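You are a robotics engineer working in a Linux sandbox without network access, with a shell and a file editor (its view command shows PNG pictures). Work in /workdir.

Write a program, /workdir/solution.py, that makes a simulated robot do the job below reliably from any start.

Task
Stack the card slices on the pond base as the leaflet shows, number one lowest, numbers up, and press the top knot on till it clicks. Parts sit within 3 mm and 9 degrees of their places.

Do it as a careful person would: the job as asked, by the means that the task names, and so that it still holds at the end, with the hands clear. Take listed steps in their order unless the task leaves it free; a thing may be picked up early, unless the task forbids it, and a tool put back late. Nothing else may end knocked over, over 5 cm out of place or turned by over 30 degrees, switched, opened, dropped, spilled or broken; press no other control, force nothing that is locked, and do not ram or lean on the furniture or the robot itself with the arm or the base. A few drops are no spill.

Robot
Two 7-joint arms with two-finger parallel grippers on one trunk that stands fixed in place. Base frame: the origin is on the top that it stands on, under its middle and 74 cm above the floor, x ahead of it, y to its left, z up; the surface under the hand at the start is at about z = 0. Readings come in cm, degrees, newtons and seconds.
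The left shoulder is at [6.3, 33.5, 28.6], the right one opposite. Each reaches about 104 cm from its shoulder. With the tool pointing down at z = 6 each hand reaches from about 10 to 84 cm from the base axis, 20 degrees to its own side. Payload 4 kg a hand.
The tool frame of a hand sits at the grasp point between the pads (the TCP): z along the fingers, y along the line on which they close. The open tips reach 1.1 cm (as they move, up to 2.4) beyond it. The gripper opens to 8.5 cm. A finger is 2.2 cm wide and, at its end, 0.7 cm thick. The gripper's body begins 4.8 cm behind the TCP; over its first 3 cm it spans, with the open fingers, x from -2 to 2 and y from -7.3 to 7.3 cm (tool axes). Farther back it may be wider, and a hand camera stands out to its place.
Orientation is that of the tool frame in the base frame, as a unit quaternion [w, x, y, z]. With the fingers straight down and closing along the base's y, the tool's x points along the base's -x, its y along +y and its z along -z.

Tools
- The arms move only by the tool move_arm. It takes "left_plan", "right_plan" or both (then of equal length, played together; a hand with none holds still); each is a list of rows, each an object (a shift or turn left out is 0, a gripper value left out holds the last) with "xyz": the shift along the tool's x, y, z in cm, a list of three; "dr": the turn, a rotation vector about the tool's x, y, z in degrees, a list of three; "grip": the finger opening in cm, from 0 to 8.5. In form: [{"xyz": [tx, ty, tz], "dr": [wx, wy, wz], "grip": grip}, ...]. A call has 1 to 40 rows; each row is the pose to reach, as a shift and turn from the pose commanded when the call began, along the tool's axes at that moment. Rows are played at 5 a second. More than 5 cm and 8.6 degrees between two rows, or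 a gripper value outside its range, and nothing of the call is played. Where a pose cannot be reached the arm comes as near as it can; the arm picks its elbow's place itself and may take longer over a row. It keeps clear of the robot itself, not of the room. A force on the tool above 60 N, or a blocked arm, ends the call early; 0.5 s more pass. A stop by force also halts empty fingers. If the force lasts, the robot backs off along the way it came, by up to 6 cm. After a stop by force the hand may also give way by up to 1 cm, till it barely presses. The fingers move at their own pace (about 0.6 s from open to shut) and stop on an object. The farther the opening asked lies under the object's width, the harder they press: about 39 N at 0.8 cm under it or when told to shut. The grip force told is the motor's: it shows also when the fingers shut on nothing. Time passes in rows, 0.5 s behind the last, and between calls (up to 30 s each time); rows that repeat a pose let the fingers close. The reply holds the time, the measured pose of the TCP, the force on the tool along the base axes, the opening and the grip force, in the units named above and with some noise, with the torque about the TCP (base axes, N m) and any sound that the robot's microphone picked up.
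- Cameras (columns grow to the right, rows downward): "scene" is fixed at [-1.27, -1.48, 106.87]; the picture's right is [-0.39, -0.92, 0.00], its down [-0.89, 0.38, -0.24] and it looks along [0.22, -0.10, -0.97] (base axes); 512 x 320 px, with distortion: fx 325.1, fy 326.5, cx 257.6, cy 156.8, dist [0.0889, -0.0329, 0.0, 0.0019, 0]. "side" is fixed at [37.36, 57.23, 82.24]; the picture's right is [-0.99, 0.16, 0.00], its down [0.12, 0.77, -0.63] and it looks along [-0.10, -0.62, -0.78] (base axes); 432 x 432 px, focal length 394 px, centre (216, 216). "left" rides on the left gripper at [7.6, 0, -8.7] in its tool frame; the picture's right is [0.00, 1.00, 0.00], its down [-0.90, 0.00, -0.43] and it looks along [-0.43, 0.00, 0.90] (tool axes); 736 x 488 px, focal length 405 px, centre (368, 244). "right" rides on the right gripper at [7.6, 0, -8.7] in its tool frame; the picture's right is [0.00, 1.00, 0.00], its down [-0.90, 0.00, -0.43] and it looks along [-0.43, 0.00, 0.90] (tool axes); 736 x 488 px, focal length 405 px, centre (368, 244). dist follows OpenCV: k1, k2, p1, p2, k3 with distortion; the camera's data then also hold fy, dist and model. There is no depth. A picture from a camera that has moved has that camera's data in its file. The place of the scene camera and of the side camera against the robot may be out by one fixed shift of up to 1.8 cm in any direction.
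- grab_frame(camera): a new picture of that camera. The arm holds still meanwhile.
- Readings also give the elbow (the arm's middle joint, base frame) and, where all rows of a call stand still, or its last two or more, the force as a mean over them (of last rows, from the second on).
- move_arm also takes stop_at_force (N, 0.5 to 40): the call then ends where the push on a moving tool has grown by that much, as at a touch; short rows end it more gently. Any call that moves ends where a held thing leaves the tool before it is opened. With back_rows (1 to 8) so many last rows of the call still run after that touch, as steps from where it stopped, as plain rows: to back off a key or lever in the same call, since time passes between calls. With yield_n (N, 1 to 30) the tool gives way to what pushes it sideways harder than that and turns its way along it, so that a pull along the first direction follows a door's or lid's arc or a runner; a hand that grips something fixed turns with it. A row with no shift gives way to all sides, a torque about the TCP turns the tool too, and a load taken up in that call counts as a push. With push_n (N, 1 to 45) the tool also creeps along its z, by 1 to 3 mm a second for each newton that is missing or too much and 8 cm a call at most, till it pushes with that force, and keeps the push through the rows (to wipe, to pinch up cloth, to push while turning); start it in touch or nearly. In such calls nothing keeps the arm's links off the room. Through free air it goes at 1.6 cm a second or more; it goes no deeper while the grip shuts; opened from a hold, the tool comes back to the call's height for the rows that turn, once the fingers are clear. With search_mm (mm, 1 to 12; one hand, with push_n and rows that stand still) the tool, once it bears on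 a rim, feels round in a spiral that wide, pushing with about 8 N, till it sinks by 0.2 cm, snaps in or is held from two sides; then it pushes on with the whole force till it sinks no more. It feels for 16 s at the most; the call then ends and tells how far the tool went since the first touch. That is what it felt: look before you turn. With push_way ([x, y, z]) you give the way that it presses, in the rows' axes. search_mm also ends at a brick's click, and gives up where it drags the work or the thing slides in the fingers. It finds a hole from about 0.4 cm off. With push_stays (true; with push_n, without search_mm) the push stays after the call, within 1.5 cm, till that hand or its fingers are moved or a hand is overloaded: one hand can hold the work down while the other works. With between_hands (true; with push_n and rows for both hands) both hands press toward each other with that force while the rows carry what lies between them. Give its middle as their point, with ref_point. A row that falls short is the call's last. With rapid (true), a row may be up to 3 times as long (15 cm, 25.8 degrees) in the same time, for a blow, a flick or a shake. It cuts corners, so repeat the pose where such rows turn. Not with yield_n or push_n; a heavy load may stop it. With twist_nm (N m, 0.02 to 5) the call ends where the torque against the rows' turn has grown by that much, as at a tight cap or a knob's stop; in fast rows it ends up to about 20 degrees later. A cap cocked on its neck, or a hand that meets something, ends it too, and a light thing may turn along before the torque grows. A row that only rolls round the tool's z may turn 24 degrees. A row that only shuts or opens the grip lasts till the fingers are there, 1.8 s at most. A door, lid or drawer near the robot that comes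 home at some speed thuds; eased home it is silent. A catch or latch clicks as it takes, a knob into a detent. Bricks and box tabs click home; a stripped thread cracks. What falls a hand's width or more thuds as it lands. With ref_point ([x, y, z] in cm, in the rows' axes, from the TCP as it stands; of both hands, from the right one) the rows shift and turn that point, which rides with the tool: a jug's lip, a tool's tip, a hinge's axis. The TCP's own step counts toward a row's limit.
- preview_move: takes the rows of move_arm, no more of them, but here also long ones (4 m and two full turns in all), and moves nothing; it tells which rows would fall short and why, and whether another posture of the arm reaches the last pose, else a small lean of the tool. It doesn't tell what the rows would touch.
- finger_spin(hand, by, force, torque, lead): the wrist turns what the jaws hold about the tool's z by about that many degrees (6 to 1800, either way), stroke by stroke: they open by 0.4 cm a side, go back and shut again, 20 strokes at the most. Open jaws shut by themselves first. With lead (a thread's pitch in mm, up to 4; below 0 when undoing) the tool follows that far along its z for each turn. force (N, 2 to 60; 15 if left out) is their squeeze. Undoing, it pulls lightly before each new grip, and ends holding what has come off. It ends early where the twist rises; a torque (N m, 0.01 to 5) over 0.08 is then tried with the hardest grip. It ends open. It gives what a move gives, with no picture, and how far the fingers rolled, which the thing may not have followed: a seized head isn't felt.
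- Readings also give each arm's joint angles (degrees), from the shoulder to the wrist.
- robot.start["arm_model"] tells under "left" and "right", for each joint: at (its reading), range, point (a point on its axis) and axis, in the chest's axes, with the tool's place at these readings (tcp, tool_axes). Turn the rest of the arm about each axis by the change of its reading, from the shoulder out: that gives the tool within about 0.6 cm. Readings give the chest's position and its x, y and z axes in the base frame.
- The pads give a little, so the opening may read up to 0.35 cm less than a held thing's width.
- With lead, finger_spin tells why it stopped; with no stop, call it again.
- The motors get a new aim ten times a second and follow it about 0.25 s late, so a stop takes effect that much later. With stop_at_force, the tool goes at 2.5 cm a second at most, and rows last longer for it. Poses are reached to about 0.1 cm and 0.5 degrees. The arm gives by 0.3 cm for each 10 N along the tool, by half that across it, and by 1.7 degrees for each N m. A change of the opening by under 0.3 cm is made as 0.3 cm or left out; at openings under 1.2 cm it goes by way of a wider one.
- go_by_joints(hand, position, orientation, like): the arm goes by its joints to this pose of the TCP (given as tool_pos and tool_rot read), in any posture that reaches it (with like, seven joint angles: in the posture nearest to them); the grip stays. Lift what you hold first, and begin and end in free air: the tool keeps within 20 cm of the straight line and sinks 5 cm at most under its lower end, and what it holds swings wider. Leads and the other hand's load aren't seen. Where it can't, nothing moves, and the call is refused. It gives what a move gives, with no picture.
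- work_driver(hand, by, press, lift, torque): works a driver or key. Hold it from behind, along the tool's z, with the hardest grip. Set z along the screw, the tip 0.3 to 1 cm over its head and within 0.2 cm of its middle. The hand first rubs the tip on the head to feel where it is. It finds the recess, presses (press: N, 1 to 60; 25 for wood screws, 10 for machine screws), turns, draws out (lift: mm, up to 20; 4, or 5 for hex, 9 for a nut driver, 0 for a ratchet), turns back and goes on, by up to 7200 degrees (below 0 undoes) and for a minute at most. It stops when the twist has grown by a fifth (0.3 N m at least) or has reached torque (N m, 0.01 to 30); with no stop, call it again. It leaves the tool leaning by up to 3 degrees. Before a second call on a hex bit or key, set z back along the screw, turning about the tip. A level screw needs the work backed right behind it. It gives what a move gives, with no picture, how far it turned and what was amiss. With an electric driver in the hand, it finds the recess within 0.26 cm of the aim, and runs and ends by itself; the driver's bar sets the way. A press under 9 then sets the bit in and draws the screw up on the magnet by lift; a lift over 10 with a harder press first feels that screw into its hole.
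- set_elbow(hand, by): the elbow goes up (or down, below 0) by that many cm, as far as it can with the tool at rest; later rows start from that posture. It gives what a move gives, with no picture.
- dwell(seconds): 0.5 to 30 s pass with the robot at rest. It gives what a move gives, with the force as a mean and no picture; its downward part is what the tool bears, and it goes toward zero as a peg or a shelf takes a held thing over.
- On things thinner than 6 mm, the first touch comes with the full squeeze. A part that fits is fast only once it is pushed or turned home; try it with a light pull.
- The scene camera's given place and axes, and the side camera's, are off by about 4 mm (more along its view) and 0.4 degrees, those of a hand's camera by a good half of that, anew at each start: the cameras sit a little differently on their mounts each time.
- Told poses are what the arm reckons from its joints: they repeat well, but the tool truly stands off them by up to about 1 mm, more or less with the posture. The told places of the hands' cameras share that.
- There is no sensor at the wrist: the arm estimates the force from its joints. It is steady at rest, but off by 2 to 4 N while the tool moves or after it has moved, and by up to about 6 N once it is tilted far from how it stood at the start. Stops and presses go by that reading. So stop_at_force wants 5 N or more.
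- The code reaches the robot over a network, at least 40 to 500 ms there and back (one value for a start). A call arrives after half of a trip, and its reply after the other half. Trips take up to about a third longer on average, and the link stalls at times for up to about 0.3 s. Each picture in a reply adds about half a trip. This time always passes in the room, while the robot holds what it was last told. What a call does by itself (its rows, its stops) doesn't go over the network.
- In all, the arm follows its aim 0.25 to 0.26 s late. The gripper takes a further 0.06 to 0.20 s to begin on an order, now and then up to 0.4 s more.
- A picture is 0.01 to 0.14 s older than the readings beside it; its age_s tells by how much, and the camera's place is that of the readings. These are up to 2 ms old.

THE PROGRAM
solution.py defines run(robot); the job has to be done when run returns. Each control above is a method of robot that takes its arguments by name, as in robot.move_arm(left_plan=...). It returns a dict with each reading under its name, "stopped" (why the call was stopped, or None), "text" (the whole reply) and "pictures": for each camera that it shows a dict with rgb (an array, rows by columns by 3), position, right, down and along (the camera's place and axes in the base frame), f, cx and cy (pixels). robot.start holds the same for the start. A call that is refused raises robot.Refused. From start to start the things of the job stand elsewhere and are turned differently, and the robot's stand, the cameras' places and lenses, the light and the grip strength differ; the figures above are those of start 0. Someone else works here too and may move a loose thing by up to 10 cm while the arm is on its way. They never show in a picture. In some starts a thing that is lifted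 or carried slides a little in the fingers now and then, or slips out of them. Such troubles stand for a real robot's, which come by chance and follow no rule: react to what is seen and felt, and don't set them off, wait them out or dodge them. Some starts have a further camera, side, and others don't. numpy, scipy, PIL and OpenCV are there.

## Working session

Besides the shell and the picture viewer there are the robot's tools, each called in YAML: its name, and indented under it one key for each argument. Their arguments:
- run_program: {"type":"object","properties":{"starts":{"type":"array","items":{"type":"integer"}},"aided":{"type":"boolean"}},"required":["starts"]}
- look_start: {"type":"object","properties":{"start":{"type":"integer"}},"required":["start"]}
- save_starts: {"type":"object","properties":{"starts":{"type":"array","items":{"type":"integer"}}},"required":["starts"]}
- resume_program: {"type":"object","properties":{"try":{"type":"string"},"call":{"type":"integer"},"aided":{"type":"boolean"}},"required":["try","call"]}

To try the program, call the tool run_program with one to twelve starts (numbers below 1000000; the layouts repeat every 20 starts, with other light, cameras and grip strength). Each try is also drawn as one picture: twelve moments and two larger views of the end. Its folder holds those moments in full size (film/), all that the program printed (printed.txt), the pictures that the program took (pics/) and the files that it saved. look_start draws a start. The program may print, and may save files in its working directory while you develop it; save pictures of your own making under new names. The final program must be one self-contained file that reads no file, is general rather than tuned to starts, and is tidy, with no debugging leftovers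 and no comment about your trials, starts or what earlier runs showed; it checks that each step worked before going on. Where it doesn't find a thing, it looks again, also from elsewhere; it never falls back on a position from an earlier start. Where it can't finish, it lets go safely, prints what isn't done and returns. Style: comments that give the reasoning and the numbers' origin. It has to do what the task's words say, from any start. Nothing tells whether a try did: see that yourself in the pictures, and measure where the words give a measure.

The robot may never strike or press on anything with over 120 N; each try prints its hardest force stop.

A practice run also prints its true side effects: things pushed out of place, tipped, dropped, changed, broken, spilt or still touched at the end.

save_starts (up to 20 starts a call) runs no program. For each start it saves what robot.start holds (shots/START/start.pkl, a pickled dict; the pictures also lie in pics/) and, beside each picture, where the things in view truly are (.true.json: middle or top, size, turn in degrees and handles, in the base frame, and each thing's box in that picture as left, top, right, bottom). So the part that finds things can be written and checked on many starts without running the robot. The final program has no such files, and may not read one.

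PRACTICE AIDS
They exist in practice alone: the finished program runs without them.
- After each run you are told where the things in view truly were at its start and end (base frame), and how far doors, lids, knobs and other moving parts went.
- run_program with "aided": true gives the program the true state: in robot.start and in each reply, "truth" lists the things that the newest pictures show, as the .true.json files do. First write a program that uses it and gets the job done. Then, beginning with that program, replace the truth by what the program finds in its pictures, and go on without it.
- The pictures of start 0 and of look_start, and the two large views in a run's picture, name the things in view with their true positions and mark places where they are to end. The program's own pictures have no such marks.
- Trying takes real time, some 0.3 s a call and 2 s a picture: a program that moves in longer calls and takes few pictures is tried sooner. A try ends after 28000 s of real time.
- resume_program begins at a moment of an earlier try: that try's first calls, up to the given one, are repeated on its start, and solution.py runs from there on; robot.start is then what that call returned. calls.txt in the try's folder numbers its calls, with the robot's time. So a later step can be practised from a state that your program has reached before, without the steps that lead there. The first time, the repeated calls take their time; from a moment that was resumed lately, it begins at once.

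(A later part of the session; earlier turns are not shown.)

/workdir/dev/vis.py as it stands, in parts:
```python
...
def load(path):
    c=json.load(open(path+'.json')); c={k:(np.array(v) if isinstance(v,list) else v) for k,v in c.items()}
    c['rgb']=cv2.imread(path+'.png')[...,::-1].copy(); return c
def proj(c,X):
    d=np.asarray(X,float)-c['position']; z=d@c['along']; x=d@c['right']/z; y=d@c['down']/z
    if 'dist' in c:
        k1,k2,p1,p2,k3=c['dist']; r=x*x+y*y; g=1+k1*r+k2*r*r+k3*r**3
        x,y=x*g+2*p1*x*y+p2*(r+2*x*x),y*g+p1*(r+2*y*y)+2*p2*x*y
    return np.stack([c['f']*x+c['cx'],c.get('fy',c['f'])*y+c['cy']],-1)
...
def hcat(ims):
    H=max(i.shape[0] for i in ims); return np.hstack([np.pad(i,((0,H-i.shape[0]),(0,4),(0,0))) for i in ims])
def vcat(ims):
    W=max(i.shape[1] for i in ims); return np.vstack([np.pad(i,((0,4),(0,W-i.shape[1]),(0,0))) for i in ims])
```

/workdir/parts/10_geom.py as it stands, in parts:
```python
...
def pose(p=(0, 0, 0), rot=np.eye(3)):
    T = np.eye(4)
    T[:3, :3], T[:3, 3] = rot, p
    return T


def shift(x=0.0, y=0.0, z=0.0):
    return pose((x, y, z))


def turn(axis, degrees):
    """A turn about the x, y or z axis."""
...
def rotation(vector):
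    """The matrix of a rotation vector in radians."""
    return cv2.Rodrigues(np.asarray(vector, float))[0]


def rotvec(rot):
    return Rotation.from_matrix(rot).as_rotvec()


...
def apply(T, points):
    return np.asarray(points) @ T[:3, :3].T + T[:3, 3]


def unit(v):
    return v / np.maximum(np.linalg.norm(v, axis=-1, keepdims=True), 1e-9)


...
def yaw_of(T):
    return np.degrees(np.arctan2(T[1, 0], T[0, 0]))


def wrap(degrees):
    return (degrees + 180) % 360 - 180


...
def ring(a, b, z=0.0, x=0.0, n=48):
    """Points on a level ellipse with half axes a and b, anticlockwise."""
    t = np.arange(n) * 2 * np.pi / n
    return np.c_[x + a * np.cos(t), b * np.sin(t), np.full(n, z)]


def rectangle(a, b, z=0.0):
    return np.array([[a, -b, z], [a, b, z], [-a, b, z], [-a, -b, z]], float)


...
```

```bash
cd /workdir; cat > tmp/a.py <<'E'
import sys,glob; sys.path.insert(0,'dev')
from vis import *
rows=[]
for r in sorted(glob.glob('runs/00[45]*')):
    st,log=pickle.load(open(r+'/log.pkl','rb'))
    pics=[list(rep['pictures'].values())[0]['rgb'] for n,k,rep in log if n=='grab_frame']
    rows.append(hcat([cv2.resize(p[::-1,::-1,::-1],None,fx=.5,fy=.5,interpolation=cv2.INTER_AREA) for p in pics[:4]]))
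cv2.imwrite('tmp/m.png',vcat(rows))
E
python3 tmp/a.py
```

```text
(no output)
```

View /workdir/tmp/m.png

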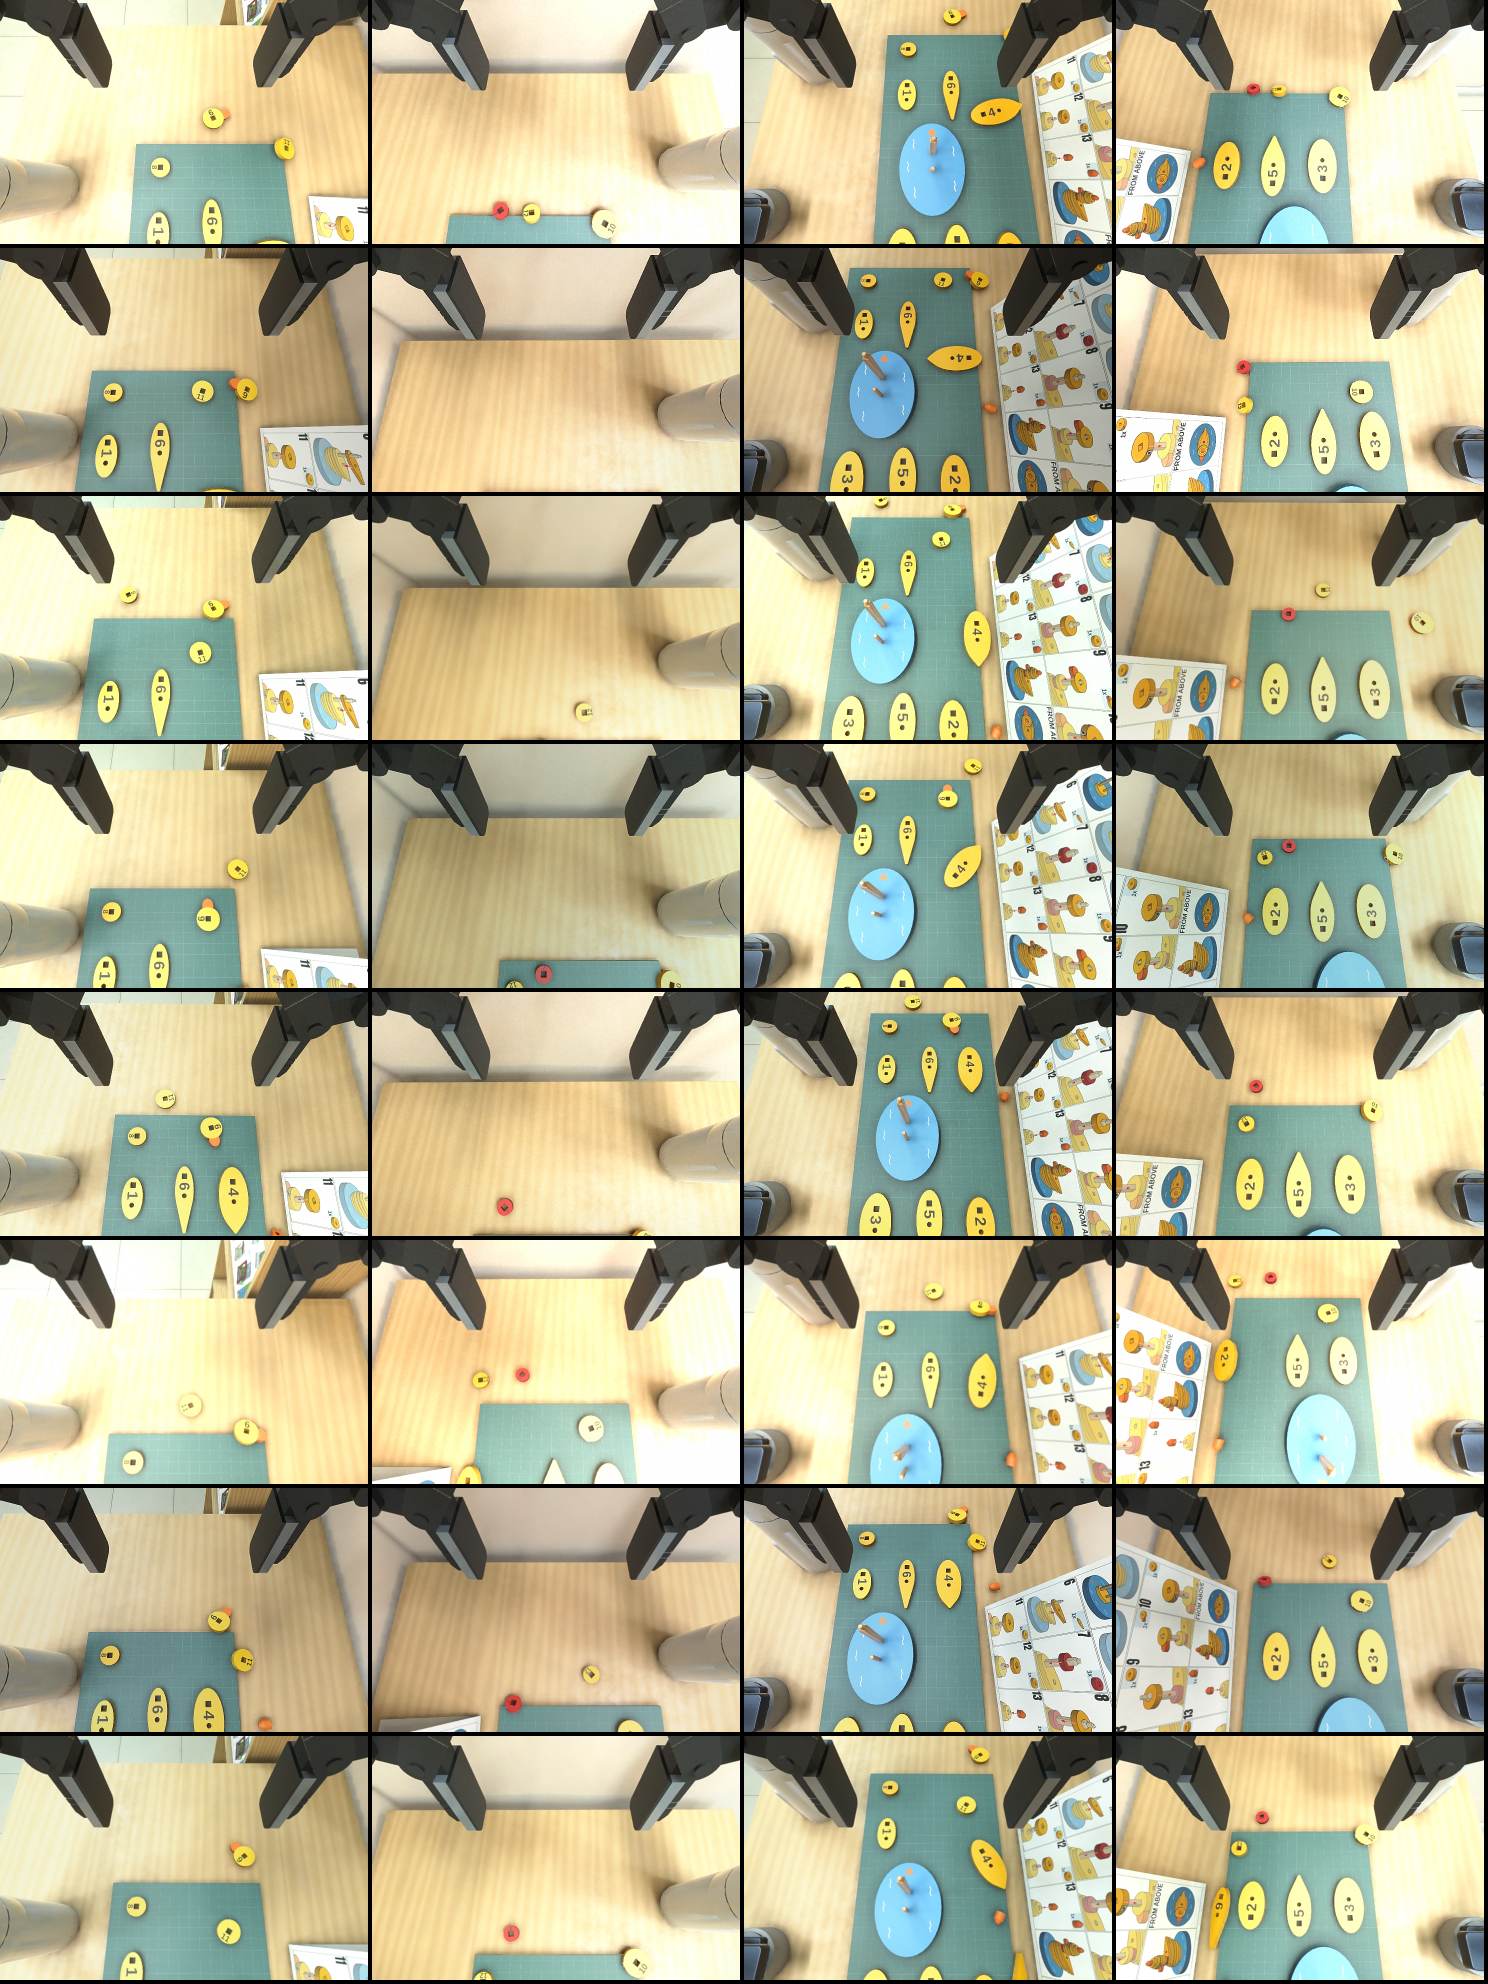

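```bash
cd /workdir
cat > parts/20_kit.py <<'E'

# --------------------------------------------------------------------------
# The kit, measured in close pictures. A part's frame has its origin on the
# post's axis in the part's underside, z up and x towards the duck's tail.
# --------------------------------------------------------------------------

THICK = 1.0                          # of every slice
SQUARE, ROUND, HOLE_GAP = 0.535, 0.435, 3.6  # half side, radius, distance of the holes
# Body slices: the oval's middle and half axes, and the tail's tip (0: no tail).
BODY = {1: (2.3, 3.7, 2.0, 0), 2: (2.4, 4.7, 2.6, 0), 3: (2.6, 5.4, 2.9, 0),
        4: (2.8, 5.5, 2.8, 9.0), 5: (2.7, 5.1, 2.4, 9.6), 6: (2.4, 4.3, 1.8, 10.0)}
DISC = {7: 1.5, 8: 1.9, 9: 2.25, 10: 2.4, 11: 2.2, 12: 1.65}  # radii
TAIL_RADIUS = 0.3
BEAK, EYES, KNOT = 9, 10, 13
SLICES = range(1, KNOT)
BEAK_SHAPE = (1.4, 1.1, 0.85, -2.55)   # half axes, height and middle of the beak's oval
KNOT_RADIUS, KNOT_SHOULDER, KNOT_TIP, KNOT_HEIGHT = 0.9, 1.4, 0.3, 2.2
# The base's frame lies in the pond's top, at the foot of the square post.
POND = (8.8, 6.4, 2.4, 3.0)          # half axes, thickness and middle
POST, POST_HEIGHT, CHAMFER = 0.5, 12.0, 0.35
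PEG, PEG_TOP = 0.35, 12.9
DOWEL, DOWEL_TOP = 0.4, 5.8
BOARD = (15.5, 33.0, 0.9)            # half sides and thickness
# The leaflet's frame lies in the middle of its front foot, with x away from the reader.
LEAFLET_HALF, LEAFLET_HEIGHT, LEAFLET_LEAN, LEAFLET_DEPTH = 21.0, 26.5, 14.0, 19.3


def slice_rim(number):
    """The outline of a slice's underside."""
    if number in DISC:
        return ring(DISC[number], DISC[number])
    middle, a, b, tip = BODY[number]
    points = ring(a, b, x=middle, n=96)
    if tip:
        points = np.r_[points, ring(TAIL_RADIUS, TAIL_RADIUS, x=tip - TAIL_RADIUS, n=16)]
    return points[cv2.convexHull(points[:, :2].astype(np.float32), returnPoints=False)[:, 0]]


RIM = {number: slice_rim(number) for number in SLICES}


def knot_solid():
    return np.r_[ring(KNOT_RADIUS, KNOT_RADIUS), ring(KNOT_RADIUS, KNOT_RADIUS, KNOT_SHOULDER),
                 ring(KNOT_TIP, KNOT_TIP, KNOT_HEIGHT)]


def beak_solid():
    a, b, height, middle = BEAK_SHAPE
    return np.r_[ring(a, b, 0, middle, 24), ring(a, b, height, middle, 24)]


def solids_of(number):
    """A part as convex solids, each given by its corners."""
    if number == KNOT:
        return [knot_solid()]
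    plate = np.r_[RIM[number], RIM[number] + THICK * UP]
    return [plate, beak_solid()] if number == BEAK else [plate]


def post_solids():
    """The square post, the peg on it and the dowel; their ends are chamfered."""
    post = np.r_[rectangle(POST, POST), rectangle(POST, POST, POST_HEIGHT - CHAMFER),
                 rectangle(PEG, PEG, POST_HEIGHT)]
    peg = np.r_[ring(PEG, PEG, POST_HEIGHT, n=24), ring(PEG, PEG, PEG_TOP - 0.15, n=24),
                ring(PEG - 0.12, PEG - 0.12, PEG_TOP, n=24)]
    dowel = np.r_[ring(DOWEL, DOWEL, 0, HOLE_GAP, 24), ring(DOWEL, DOWEL, DOWEL_TOP - 0.25, HOLE_GAP, 24),
                  ring(DOWEL - 0.17, DOWEL - 0.17, DOWEL_TOP, HOLE_GAP, 24)]
    return [post, peg, dowel]


def pond_solid():
    a, b, depth, middle = POND
    return np.r_[ring(a, b, 0, middle, 96), ring(a, b, -depth, middle, 96)]


# --------------------------------------------------------------------------
# The hand, in the tool frame: from the robot's description and from pictures
# of one hand taken by the other.
# --------------------------------------------------------------------------

PAD_HALF, PAD_LENGTH, PAD_THICK, PAD_RUBBER = 1.1, 3.75, 0.65, 0.13
FULL_OPEN = 8.5
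MOUNT = pose((7.6, 0, -8.7), np.array([[0, 1, 0], [-0.9028, 0, -0.4301], [-0.4301, 0, 0.9028]]).T)


def tip_reach(opening):
    """How far the finger tips stand beyond the TCP: each finger swings on a 5.7 cm link."""
    return np.sqrt(5.7**2 - (opening / 2 - 0.4)**2) - 3.1


def block(low, high):
    """The 8 corners of a solid between two rectangles, each (x0, x1, y0, y1, z)."""
    return np.array([[r[i], r[2 + j], r[4]] for r in (low, high) for i in (0, 1) for j in (0, 1)], float)


def finger_blocks(opening):
    h, t, w = opening / 2, tip_reach(opening), PAD_HALF
    one = [block((-w, w, h, h + PAD_THICK, t), (-w, w, h, h + PAD_THICK, t - 0.6)),
           block((-w, w, h, h + 1.35, t - 0.6), (-w, w, h, h + 1.45, t - 3.6)),
           block((-1.4, 1.4, h, h + 1.6, t - 3.6), (-1.5, 1.5, h, h + 3.3, t - 4.4)),
           block((-1.5, 1.5, h, h + 3.3, t - 4.4), (-1.9, 1.9, 0.3 + 0.12 * h, 6.8 + 0.12 * h, -7.2))]
    return one + [b * [1, -1, 1] for b in one]
E
cat > parts/30_view.py <<'E'

# --------------------------------------------------------------------------
# Seeing: known shapes are fitted to the edges in the hand cameras' pictures.
# Colours wash out under the lamps, but edges stay where they are.
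# --------------------------------------------------------------------------

class View:
    """A hand camera's picture, with the camera's place corrected by the arm's calibration."""

    def __init__(self, picture, mount, opening):
        self.image = picture["rgb"].astype(np.float32)
        self.size = np.array(self.image.shape[1::-1])
        self.f = picture["f"]
        self.centre = np.array([picture["cx"], picture["cy"]]) - 0.5  # pixel 0 spans 0 to 1
        told = pose(picture["position"], np.c_[picture["right"], picture["down"], picture["along"]])
        self.tool = told @ inv(MOUNT)
        self.camera = self.tool @ mount
        self.eye = self.camera[:3, 3]
        self.opening = opening
        self.hidden = np.zeros(self.image.shape[:2], np.uint8)
        self.hide([apply(self.tool, b) for b in finger_blocks(opening)])

    def project(self, points):
        local = (points - self.eye) @ self.camera[:3, :3]
        return self.f * local[..., :2] / np.maximum(local[..., 2:], 0.3) + self.centre

    def cast(self, pixels, height):
        """Where the pixels' rays meet a level plane."""
        pixels = np.asarray(pixels, float)
        rays = np.concatenate([(pixels - self.centre) / self.f, np.ones_like(pixels[..., :1])], -1)
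        rays = rays @ self.camera[:3, :3].T
        return self.eye + rays * (height - self.eye[2]) / np.minimum(rays[..., 2:], -1e-3)

    def scale(self, point):
        """Pixels per cm at a point."""
        return self.f / max((point - self.eye) @ self.camera[:3, 2], 1.0)

    def cover(self, solids, margin=2):
        """The pixels that convex solids cover."""
        mask = np.zeros_like(self.hidden)
        for solid in solids:
            hull = cv2.convexHull(np.round(self.project(solid)).astype(np.int32))
            cv2.fillConvexPoly(mask, hull, 1)
            cv2.polylines(mask, [hull], True, 1, 2 * margin)
        return mask

    def hide(self, solids):
        self.hidden |= self.cover(solids)

    def shows(self, pixels, mask=None):
        """Which pixels lie in the picture and outside a mask (by default: the hidden ones)."""
        index = np.round(pixels).astype(int)
        inner = np.clip(index, 3, self.size - 4)
        mask = self.hidden if mask is None else mask
        return (index == inner).all(-1) & (mask[inner[..., 1], inner[..., 0]] == 0)

    def sample(self, pixels, image=None):
        image = self.image if image is None else image
        flat = pixels.reshape(-1, pixels.shape[-2], 2).astype(np.float32)
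        values = cv2.remap(image, flat, None, cv2.INTER_LINEAR, borderMode=cv2.BORDER_REPLICATE)
        return values.reshape(pixels.shape[:-1] + image.shape[2:])


class Edge:
    """Points along an edge, with its normals in the picture, from the thing outwards."""

    def __init__(self, points, normals, kind, weight=1.0):
        self.points, self.normals, self.kind, self.weight = points, normals, kind, weight

    def where(self, keep):
        return Edge(self.points[keep], self.normals[keep], self.kind, self.weight)


def along_loop(view, loop, kind, hole=False, weight=1.0, most=110):
    """Points some 3 pixels apart round a closed loop, sparing its sharp corners."""
    pixels = view.project(loop)
    steps = np.roll(pixels, -1, 0) - pixels
    lengths = np.linalg.norm(steps, axis=1) + 1e-9
    ends = np.cumsum(lengths)
    count = int(np.clip(ends[-1] / 3, 12, most))
    at = (np.arange(count) + 0.5) * ends[-1] / count
    i = np.searchsorted(ends, at)
    rest = ends[i] - at
    points = np.roll(loop, -1, 0)[i] + (rest / lengths[i])[:, None] * (loop - np.roll(loop, -1, 0))[i]
    area = np.sum(pixels[:, 0] * steps[:, 1] - pixels[:, 1] * steps[:, 0])
    normals = (steps / lengths[:, None])[:, ::-1] * [1, -1] * np.sign(area) * (-1 if hole else 1)
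    sharp = np.sum(normals * np.roll(normals, -1, 0), 1) < 0.6
    clear = ~(sharp[i] & (rest < 1.5)) & ~(sharp[i - 1] & (lengths[i] - rest < 1.5))
    return Edge(points, normals[i], kind, weight).where(clear)


def silhouette(view, solid, kind, **options):
    corners = cv2.convexHull(view.project(solid).astype(np.float32), returnPoints=False)[:, 0]
    return along_loop(view, solid[corners], kind, **options)


def outside(view, edge, solids):
    """The part of an edge that other solids don't cover."""
    keep = np.ones(len(edge.points), bool)
    pixels = view.project(edge.points)
    for solid in solids:
        hull = cv2.convexHull(view.project(solid).astype(np.float32))[:, 0]
        normals = unit((np.roll(hull, -1, 0) - hull)[:, ::-1] * [1, -1])
        keep &= (pixels @ normals.T - np.sum(hull * normals, 1)).max(1) > 2
    return edge.where(keep)


def edge_strength(profiles, kind):
    """How much each place on the colour profiles across an edge looks like that kind of edge."""
    smooth = (profiles[:, :-2] + profiles[:, 1:-1] + profiles[:, 2:]) / 3
    inner, outer = smooth[:, :-4], smooth[:, 4:]
    step = outer - inner
    red, green, blue = step[..., 0], step[..., 1], step[..., 2]
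    size = np.linalg.norm(step, axis=-1)
    if kind == "face":   # out of a slice's lit face: nothing is much redder than it
        lit = inner[..., 0] / (inner[..., 0].max(1, keepdims=True) + 1)
        return size * lit**2 * np.clip(1 - 2.5 * red / (size + 1), 0, 1)
    if kind == "warm":   # out of yellow card or bare wood
        return np.maximum(blue - red, 0)
    if kind == "orange":
        return np.maximum(green + 0.3 * blue - red, 0) * 1.5
    if kind == "cool":   # out of the blue pond, the green board or the white leaflet
        return np.maximum(red - blue, 0)
    if kind == "pond":   # out of the pond's lit top, the bluest thing there is
        return np.maximum(-blue, 0)
    if kind == "dark":
        return np.maximum(red + green + blue, 0) / 2
    if kind == "light":
        return np.maximum(-red - green - blue, 0) / 2
    return size


def find_edge(view, edge, reach):
    """Look along the normals, up to reach pixels. Gives the offsets and how clear each is."""
    half = int(np.ceil(2 * reach)) + 4
    offsets = np.arange(-half, half + 1) / 2
    pixels = view.project(edge.points)[:, None] + edge.normals[:, None] * offsets[:, None]
    side = edge.normals[:, None, ::-1] * [0.7, -0.7]
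    strength = edge_strength((view.sample(pixels + side) + view.sample(pixels - side)) / 2, edge.kind)
    offsets = offsets[3:-3]
    before, middle, after = strength[:, :-2], strength[:, 1:-1], strength[:, 2:]
    peaks = np.where((middle >= before) & (middle > after), middle, 0)
    best = np.argmax(np.sqrt(peaks) * np.exp(-0.5 * (offsets[1:-1] / reach)**2), 1)
    before, peak, after = (a[np.arange(len(best)), best] for a in (before, peaks, after))
    fine = (before - after) / np.minimum(2 * (before + after - 2 * peak), -1e-6)
    # Grain alone makes steps of up to 6 grey levels; from 25 on an edge is beyond doubt.
    return offsets[1:-1][best] + np.clip(fine, -0.5, 0.5) / 2, np.clip((peak - 6) / 19, 0, 1)


class Fit:
    """A fitted pose. Score: the share of the edges in view that were found in their place."""

    def __init__(self, T, score, seen):
        self.pose, self.score, self.seen = T, score, seen


def fit(edges_of, T, views, spread, reach=0.4, rounds=6, expected=None, pivot=(0, 0, 0)):
    """Move the pose T until the edges that edges_of(view, T) gives lie on those in the views.

    spread: how far the pose may be from the expected one, as three shifts (cm) and three
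    turns (degrees) along and about the base axes, or those of a matrix given with them.
    reach: how far (cm) the first round looks. The last ones look 2 pixels far.
    """
    expected = T if expected is None else expected
    spread, axes = spread if len(spread) == 2 else (spread, np.eye(3))
    prior = np.kron(np.eye(2), axes.T) / np.r_[spread[:3], np.radians(spread[3:])][:, None]
    for stage in range(rounds + 1):
        centre = apply(T, pivot)
        off = np.r_[apply(expected, pivot) - centre, rotvec(expected[:3, :3] @ T[:3, :3].T)]
        normal, right = prior.T @ prior, prior.T @ prior @ off
        scores, seen = [], []
        for view in views:
            first = max(reach * view.scale(centre), 2.0)
            pixels = first * (2 / first)**min(1, stage / max(rounds - 1, 1))
            found = shown = total = 1e-6
            for edge in edges_of(view, T):
                total += edge.weight * len(edge.points)
                edge = edge.where(view.shows(view.project(edge.points)))
                if not len(edge.points):
                    continue
                offset, clear = find_edge(view, edge, pixels)
                shown += edge.weight * len(offset)
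                found += edge.weight * np.sum(clear / (1 + (offset / 0.9)**4))
                local = (edge.points - view.eye) @ view.camera[:3, :3]
                slope = np.c_[edge.normals, -np.sum(edge.normals * local[:, :2], 1) / local[:, 2]]
                slope = (slope * view.f / local[:, 2:]) @ view.camera[:3, :3].T
                rows = np.c_[slope, np.cross(edge.points - centre, slope)]
                # Far offsets count less (Cauchy). Neighbours share their errors, hence the 1 / 4.
                weight = edge.weight * clear / (1 + (offset / (0.35 * pixels))**2) / (0.35 * pixels)**2 / 4
                normal = normal + rows.T @ (rows * weight[:, None])
                right = right + rows.T @ (weight * offset)
            scores.append(found / shown)
            seen.append(shown / total)
        if stage < rounds:
            step = np.linalg.solve(normal, right)
            T = pose(centre + step[:3], rotation(step[3:])) @ pose(-centre) @ T
    return Fit(T, np.array(scores), np.array(seen))


def slice_edges(number):
    """The edges of a slice: its face's rim and holes, and the foot of the wall where that shows."""
    rim = RIM[number]
    holes = [rectangle(SQUARE, SQUARE, THICK)]
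    if number in BODY:
        holes.append(ring(ROUND, ROUND, THICK, HOLE_GAP, 24))

    def edges_of(view, T):
        face = apply(T, rim + THICK * UP)
        foot = outside(view, along_loop(view, apply(T, rim), "warm", weight=0.3), [face])
        if number == BEAK:
            foot = outside(view, foot, [apply(T, beak_solid())])
        return [along_loop(view, face, "face"), foot] + [
            along_loop(view, apply(T, hole), "face", hole=True, weight=1.5) for hole in holes]
    return edges_of


def knot_edges(view, T):
    return [silhouette(view, apply(T, knot_solid()), "orange")]


def base_edges(stack):
    """The edges of the base that show, with the first so many slices on it."""
    def edges_of(view, T):
        post, peg, dowel = (apply(T, s) for s in post_solids())
        pile = [apply(T @ shift(z=(n - 1) * THICK), s) for n in range(1, stack + 1) for s in solids_of(n)]
        level = apply(T, UP * stack * THICK)[2] + 0.5
        a, b, _, middle = POND
        pond = along_loop(view, apply(T, ring(a, b, 0, middle, 96)), "pond", most=160)
        edges = [outside(view, pond, [post, peg, dowel] + pile)]
        tip = silhouette(view, peg, "any", weight=1.5)
        edges.append(outside(view, tip, [post]))
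        for solid, others in ((post, [peg]), (dowel, [post, peg])):
            edge = outside(view, silhouette(view, solid, "any", most=160), others)
            edges.append(edge.where(edge.points[:, 2] > level))
        if stack:
            top = T @ shift(z=(stack - 1) * THICK)
            edges.append(outside(view, slice_edges(stack)(view, top)[0], [post, peg]))
        return edges
    return edges_of


def finger_edges(view, T):
    """The edges of both pads that the hand's own camera sees."""
    h, t, w = view.opening / 2, tip_reach(view.opening), PAD_HALF
    root, metal, back = t - PAD_LENGTH, h + PAD_RUBBER, h + PAD_THICK
    # From, to, a direction out of the first-named side, and what that side is.
    lines = [((-w, h, root + 0.2), (-w, h, t - 0.5), (-1, 0, 0), "dark", 20),
             ((0.6, h, t), (-0.6, h, t), (0, 0, 1), "dark", 10),
             ((w - 0.25, h, t), (w - 0.25, back - 0.15, t), (0, 0, 1), "dark", 6),
             ((w, metal, root + 0.2), (w, metal, t - 0.5), (0, -1, 0), "light", 20),
             ((w, back, root + 0.2), (w, back, t - 1.2), (0, 1, 0), "light", 16),
             ((w, metal + 0.1, root), (w, back - 0.1, root), (0, 0, -1), "light", 6)]
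    edges = []
    for mirror in ([1, 1, 1], [1, -1, 1]):
        for start, end, out, kind, count in lines:
            points = np.linspace(start, end, count)
            pixels, beyond = (view.project(apply(T, p * mirror)) for p in (points, points + 0.01 * np.array(out)))
            normal = unit((pixels[-1] - pixels[0])[::-1] * [1, -1])
            normal = normal * np.sign(normal @ (beyond[0] - pixels[0]))
            edges.append(Edge(apply(T, points * mirror), np.tile(normal, (count, 1)), kind))
    return edges
E
cat > dev/load.py <<'E'
import glob,pickle,sys,json,time
for _f in sorted(glob.glob('/workdir/parts/*.py')): exec(compile(open(_f).read(),_f,'exec'))
np.set_printoptions(precision=3,suppress=True,linewidth=200)
sys.path.insert(0,'/workdir/dev')
from vis import hcat,vcat,rect
NUM={(7.4,4.0):1,(9.4,5.2):2,(10.8,5.8):3,(11.8,5.6):4,(12.0,4.8):5,(11.9,3.6):6,(3.0,3.0):7,(3.8,3.8):8,(6.2,4.5):9,(4.8,4.8):10,(4.4,4.4):11,(3.3,3.3):12,(1.8,1.8):13,(42.0,19.3):'L',(66.0,31.0):'B',(17.6,12.8):'P'}
def truth_of(lst): return {NUM[tuple(t['size'][:2])]:t for t in lst}
def true_pose(k,t):
    T=pose(t['centre'])@turn('z',t['yaw'])
    if k=='P': return T@shift(-POND[3],0,-7.65+POND[2]-0.05)
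    if k==13: return T
    xs=np.concatenate(solids_of(k))[:,0]
    return T@shift(-(xs.min()+xs.max())/2,0,-.5)
def pictures(run):
    st,log=pickle.load(open(run+'/log.pkl','rb')); last=st; out=[]
    for n,k,rep in log:
        if n=='grab_frame':
            h=k['camera']
            if h in('left','right'): out.append((h,rep['pictures'][h],last[h+'_opening'],truth_of(rep.get('truth',[]))))
        elif 'left_opening' in rep: last=rep
    return st,out
def draw(view,edges,box=None,z=2,reach=None,pad=15):
    P=np.concatenate([view.project(e.points) for e in edges])
    lo=np.clip(P.min(0)-pad,0,view.size-20).astype(int); hi=np.clip(P.max(0)+pad,lo+20,view.size).astype(int)
    if box: lo,hi=np.array(box[:2]),np.array(box[2:])
    if z is None: z=240/max(hi-lo)
    im=cv2.resize(view.image[lo[1]:hi[1],lo[0]:hi[0],::-1].astype(np.uint8),None,fx=z,fy=z,interpolation=cv2.INTER_CUBIC)
    for e in edges:
        e=e.where(view.shows(view.project(e.points)))
        if not len(e.points): continue
        o,c=find_edge(view,e,2.0)
        for p,oo,cc in zip(view.project(e.points),o,c):
            q=((p-lo+.5)*z-.5)*16
            cv2.circle(im,(int(q[0]),int(q[1])),14,(255,0,0) if abs(oo)<.9 and cc>.5 else (255,0,255),-1,cv2.LINE_AA,4)
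    return im
E
cat > tmp/cal.py <<'E'
exec(open('/workdir/dev/load.py').read())
import scipy.optimize as so
# world-based hand-eye + shapes from run 003
st,pics=pictures('runs/003_start0'); TT=truth_of(st['truth'])
pics=pics[2:-18]
mount={'left':MOUNT.copy(),'right':MOUNT.copy()}
def d6(v): return pose(v[:3],rotation(np.radians(v[3:])))
poses={k:true_pose(k,TT[k]) for k in range(1,13)}
for it in range(3):
  obs=[]
  for h,p,op,_ in pics:
    v=View(p,mount[h],op)
    for k in range(1,13):
        T=poses[k]
        if not v.shows(v.project(T[:3,3][None]))[0] or np.linalg.norm(T[:3,3]-v.eye)>30: continue
        f=fit(slice_edges(k),T,[v],(.5,.5,.2,1,1,3),reach=.5)
        if f.score[0]<.6 or f.seen[0]<.8: continue
        for j,e in enumerate(slice_edges(k)(v,f.pose)):
            e=e.where(v.shows(v.project(e.points)))
            if j==1 or not len(e.points): continue
            o,c=find_edge(v,e,2); g=c>.8
            obs.append((h,p,v,k,j,apply(inv(f.pose),e.points[g]),e.normals[g],(v.project(e.points)+o[:,None]*e.normals)[g]))
  def res(x):
    m={'left':mount['left']@d6(x[:6]),'right':mount['right']@d6(x[6:12])}; r=[]
    for h,p,v,k,j,X,n,uv in obs:
        v.camera=v.tool@m[h]; v.eye=v.camera[:3,3]
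        y=x[12+3*(k-1):12+3*k]
        r.append(np.sum((v.project(apply(poses[k]@d6([y[0],y[1],0,0,0,y[2]]),X))-uv)*n,1))
    return np.concatenate(r)
  s=so.least_squares(res,np.zeros(48),loss='soft_l1',f_scale=.5); x=s.x
  mount={'left':mount['left']@d6(x[:6]),'right':mount['right']@d6(x[6:12])}
  for k in poses: y=x[12+3*(k-1):12+3*k]; poses[k]=poses[k]@d6([y[0],y[1],0,0,0,y[2]])
  print(len(obs),np.median(np.abs(s.fun)))
for h in mount: print(h,mount[h][:3,3]-MOUNT[:3,3],np.degrees(rotvec(mount[h][:3,:3]@MOUNT[:3,:3].T)))
for k in poses: print(k,(poses[k]-true_pose(k,TT[k]))[:3,3],round(wrap(yaw_of(poses[k])-TT[k]['yaw']),2))
pickle.dump((mount,poses),open('tmp/cal0.pkl','wb'))
E
python3 tmp/cal.py
```

```text
123 0.3563398243456869
122 0.3630083208202864
122 0.361785545891958
left [ 0.127 -0.007  0.103] [-0.026  0.222 -0.205]
right [-0.089  0.007  0.027] [0.049 0.201 0.135]
1 [-0.003  0.061  0.   ] -0.01
2 [ 0.059 -0.071  0.   ] 0.17
3 [ 0.034 -0.124  0.   ] 0.18
4 [-0.017  0.06   0.   ] -0.11
5 [ 0.058 -0.102  0.   ] 0.07
6 [-0.015  0.043  0.   ] 0.05
7 [ 0.035 -0.048  0.   ] -0.25
8 [ 0.019 -0.017  0.   ] 1.47
9 [0.022 0.065 0.   ] 0.17
10 [ 0.069 -0.072  0.   ] -0.18
11 [-0.022  0.068  0.   ] 0.29
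12 [ 0.092 -0.049  0.   ] -0.15
```

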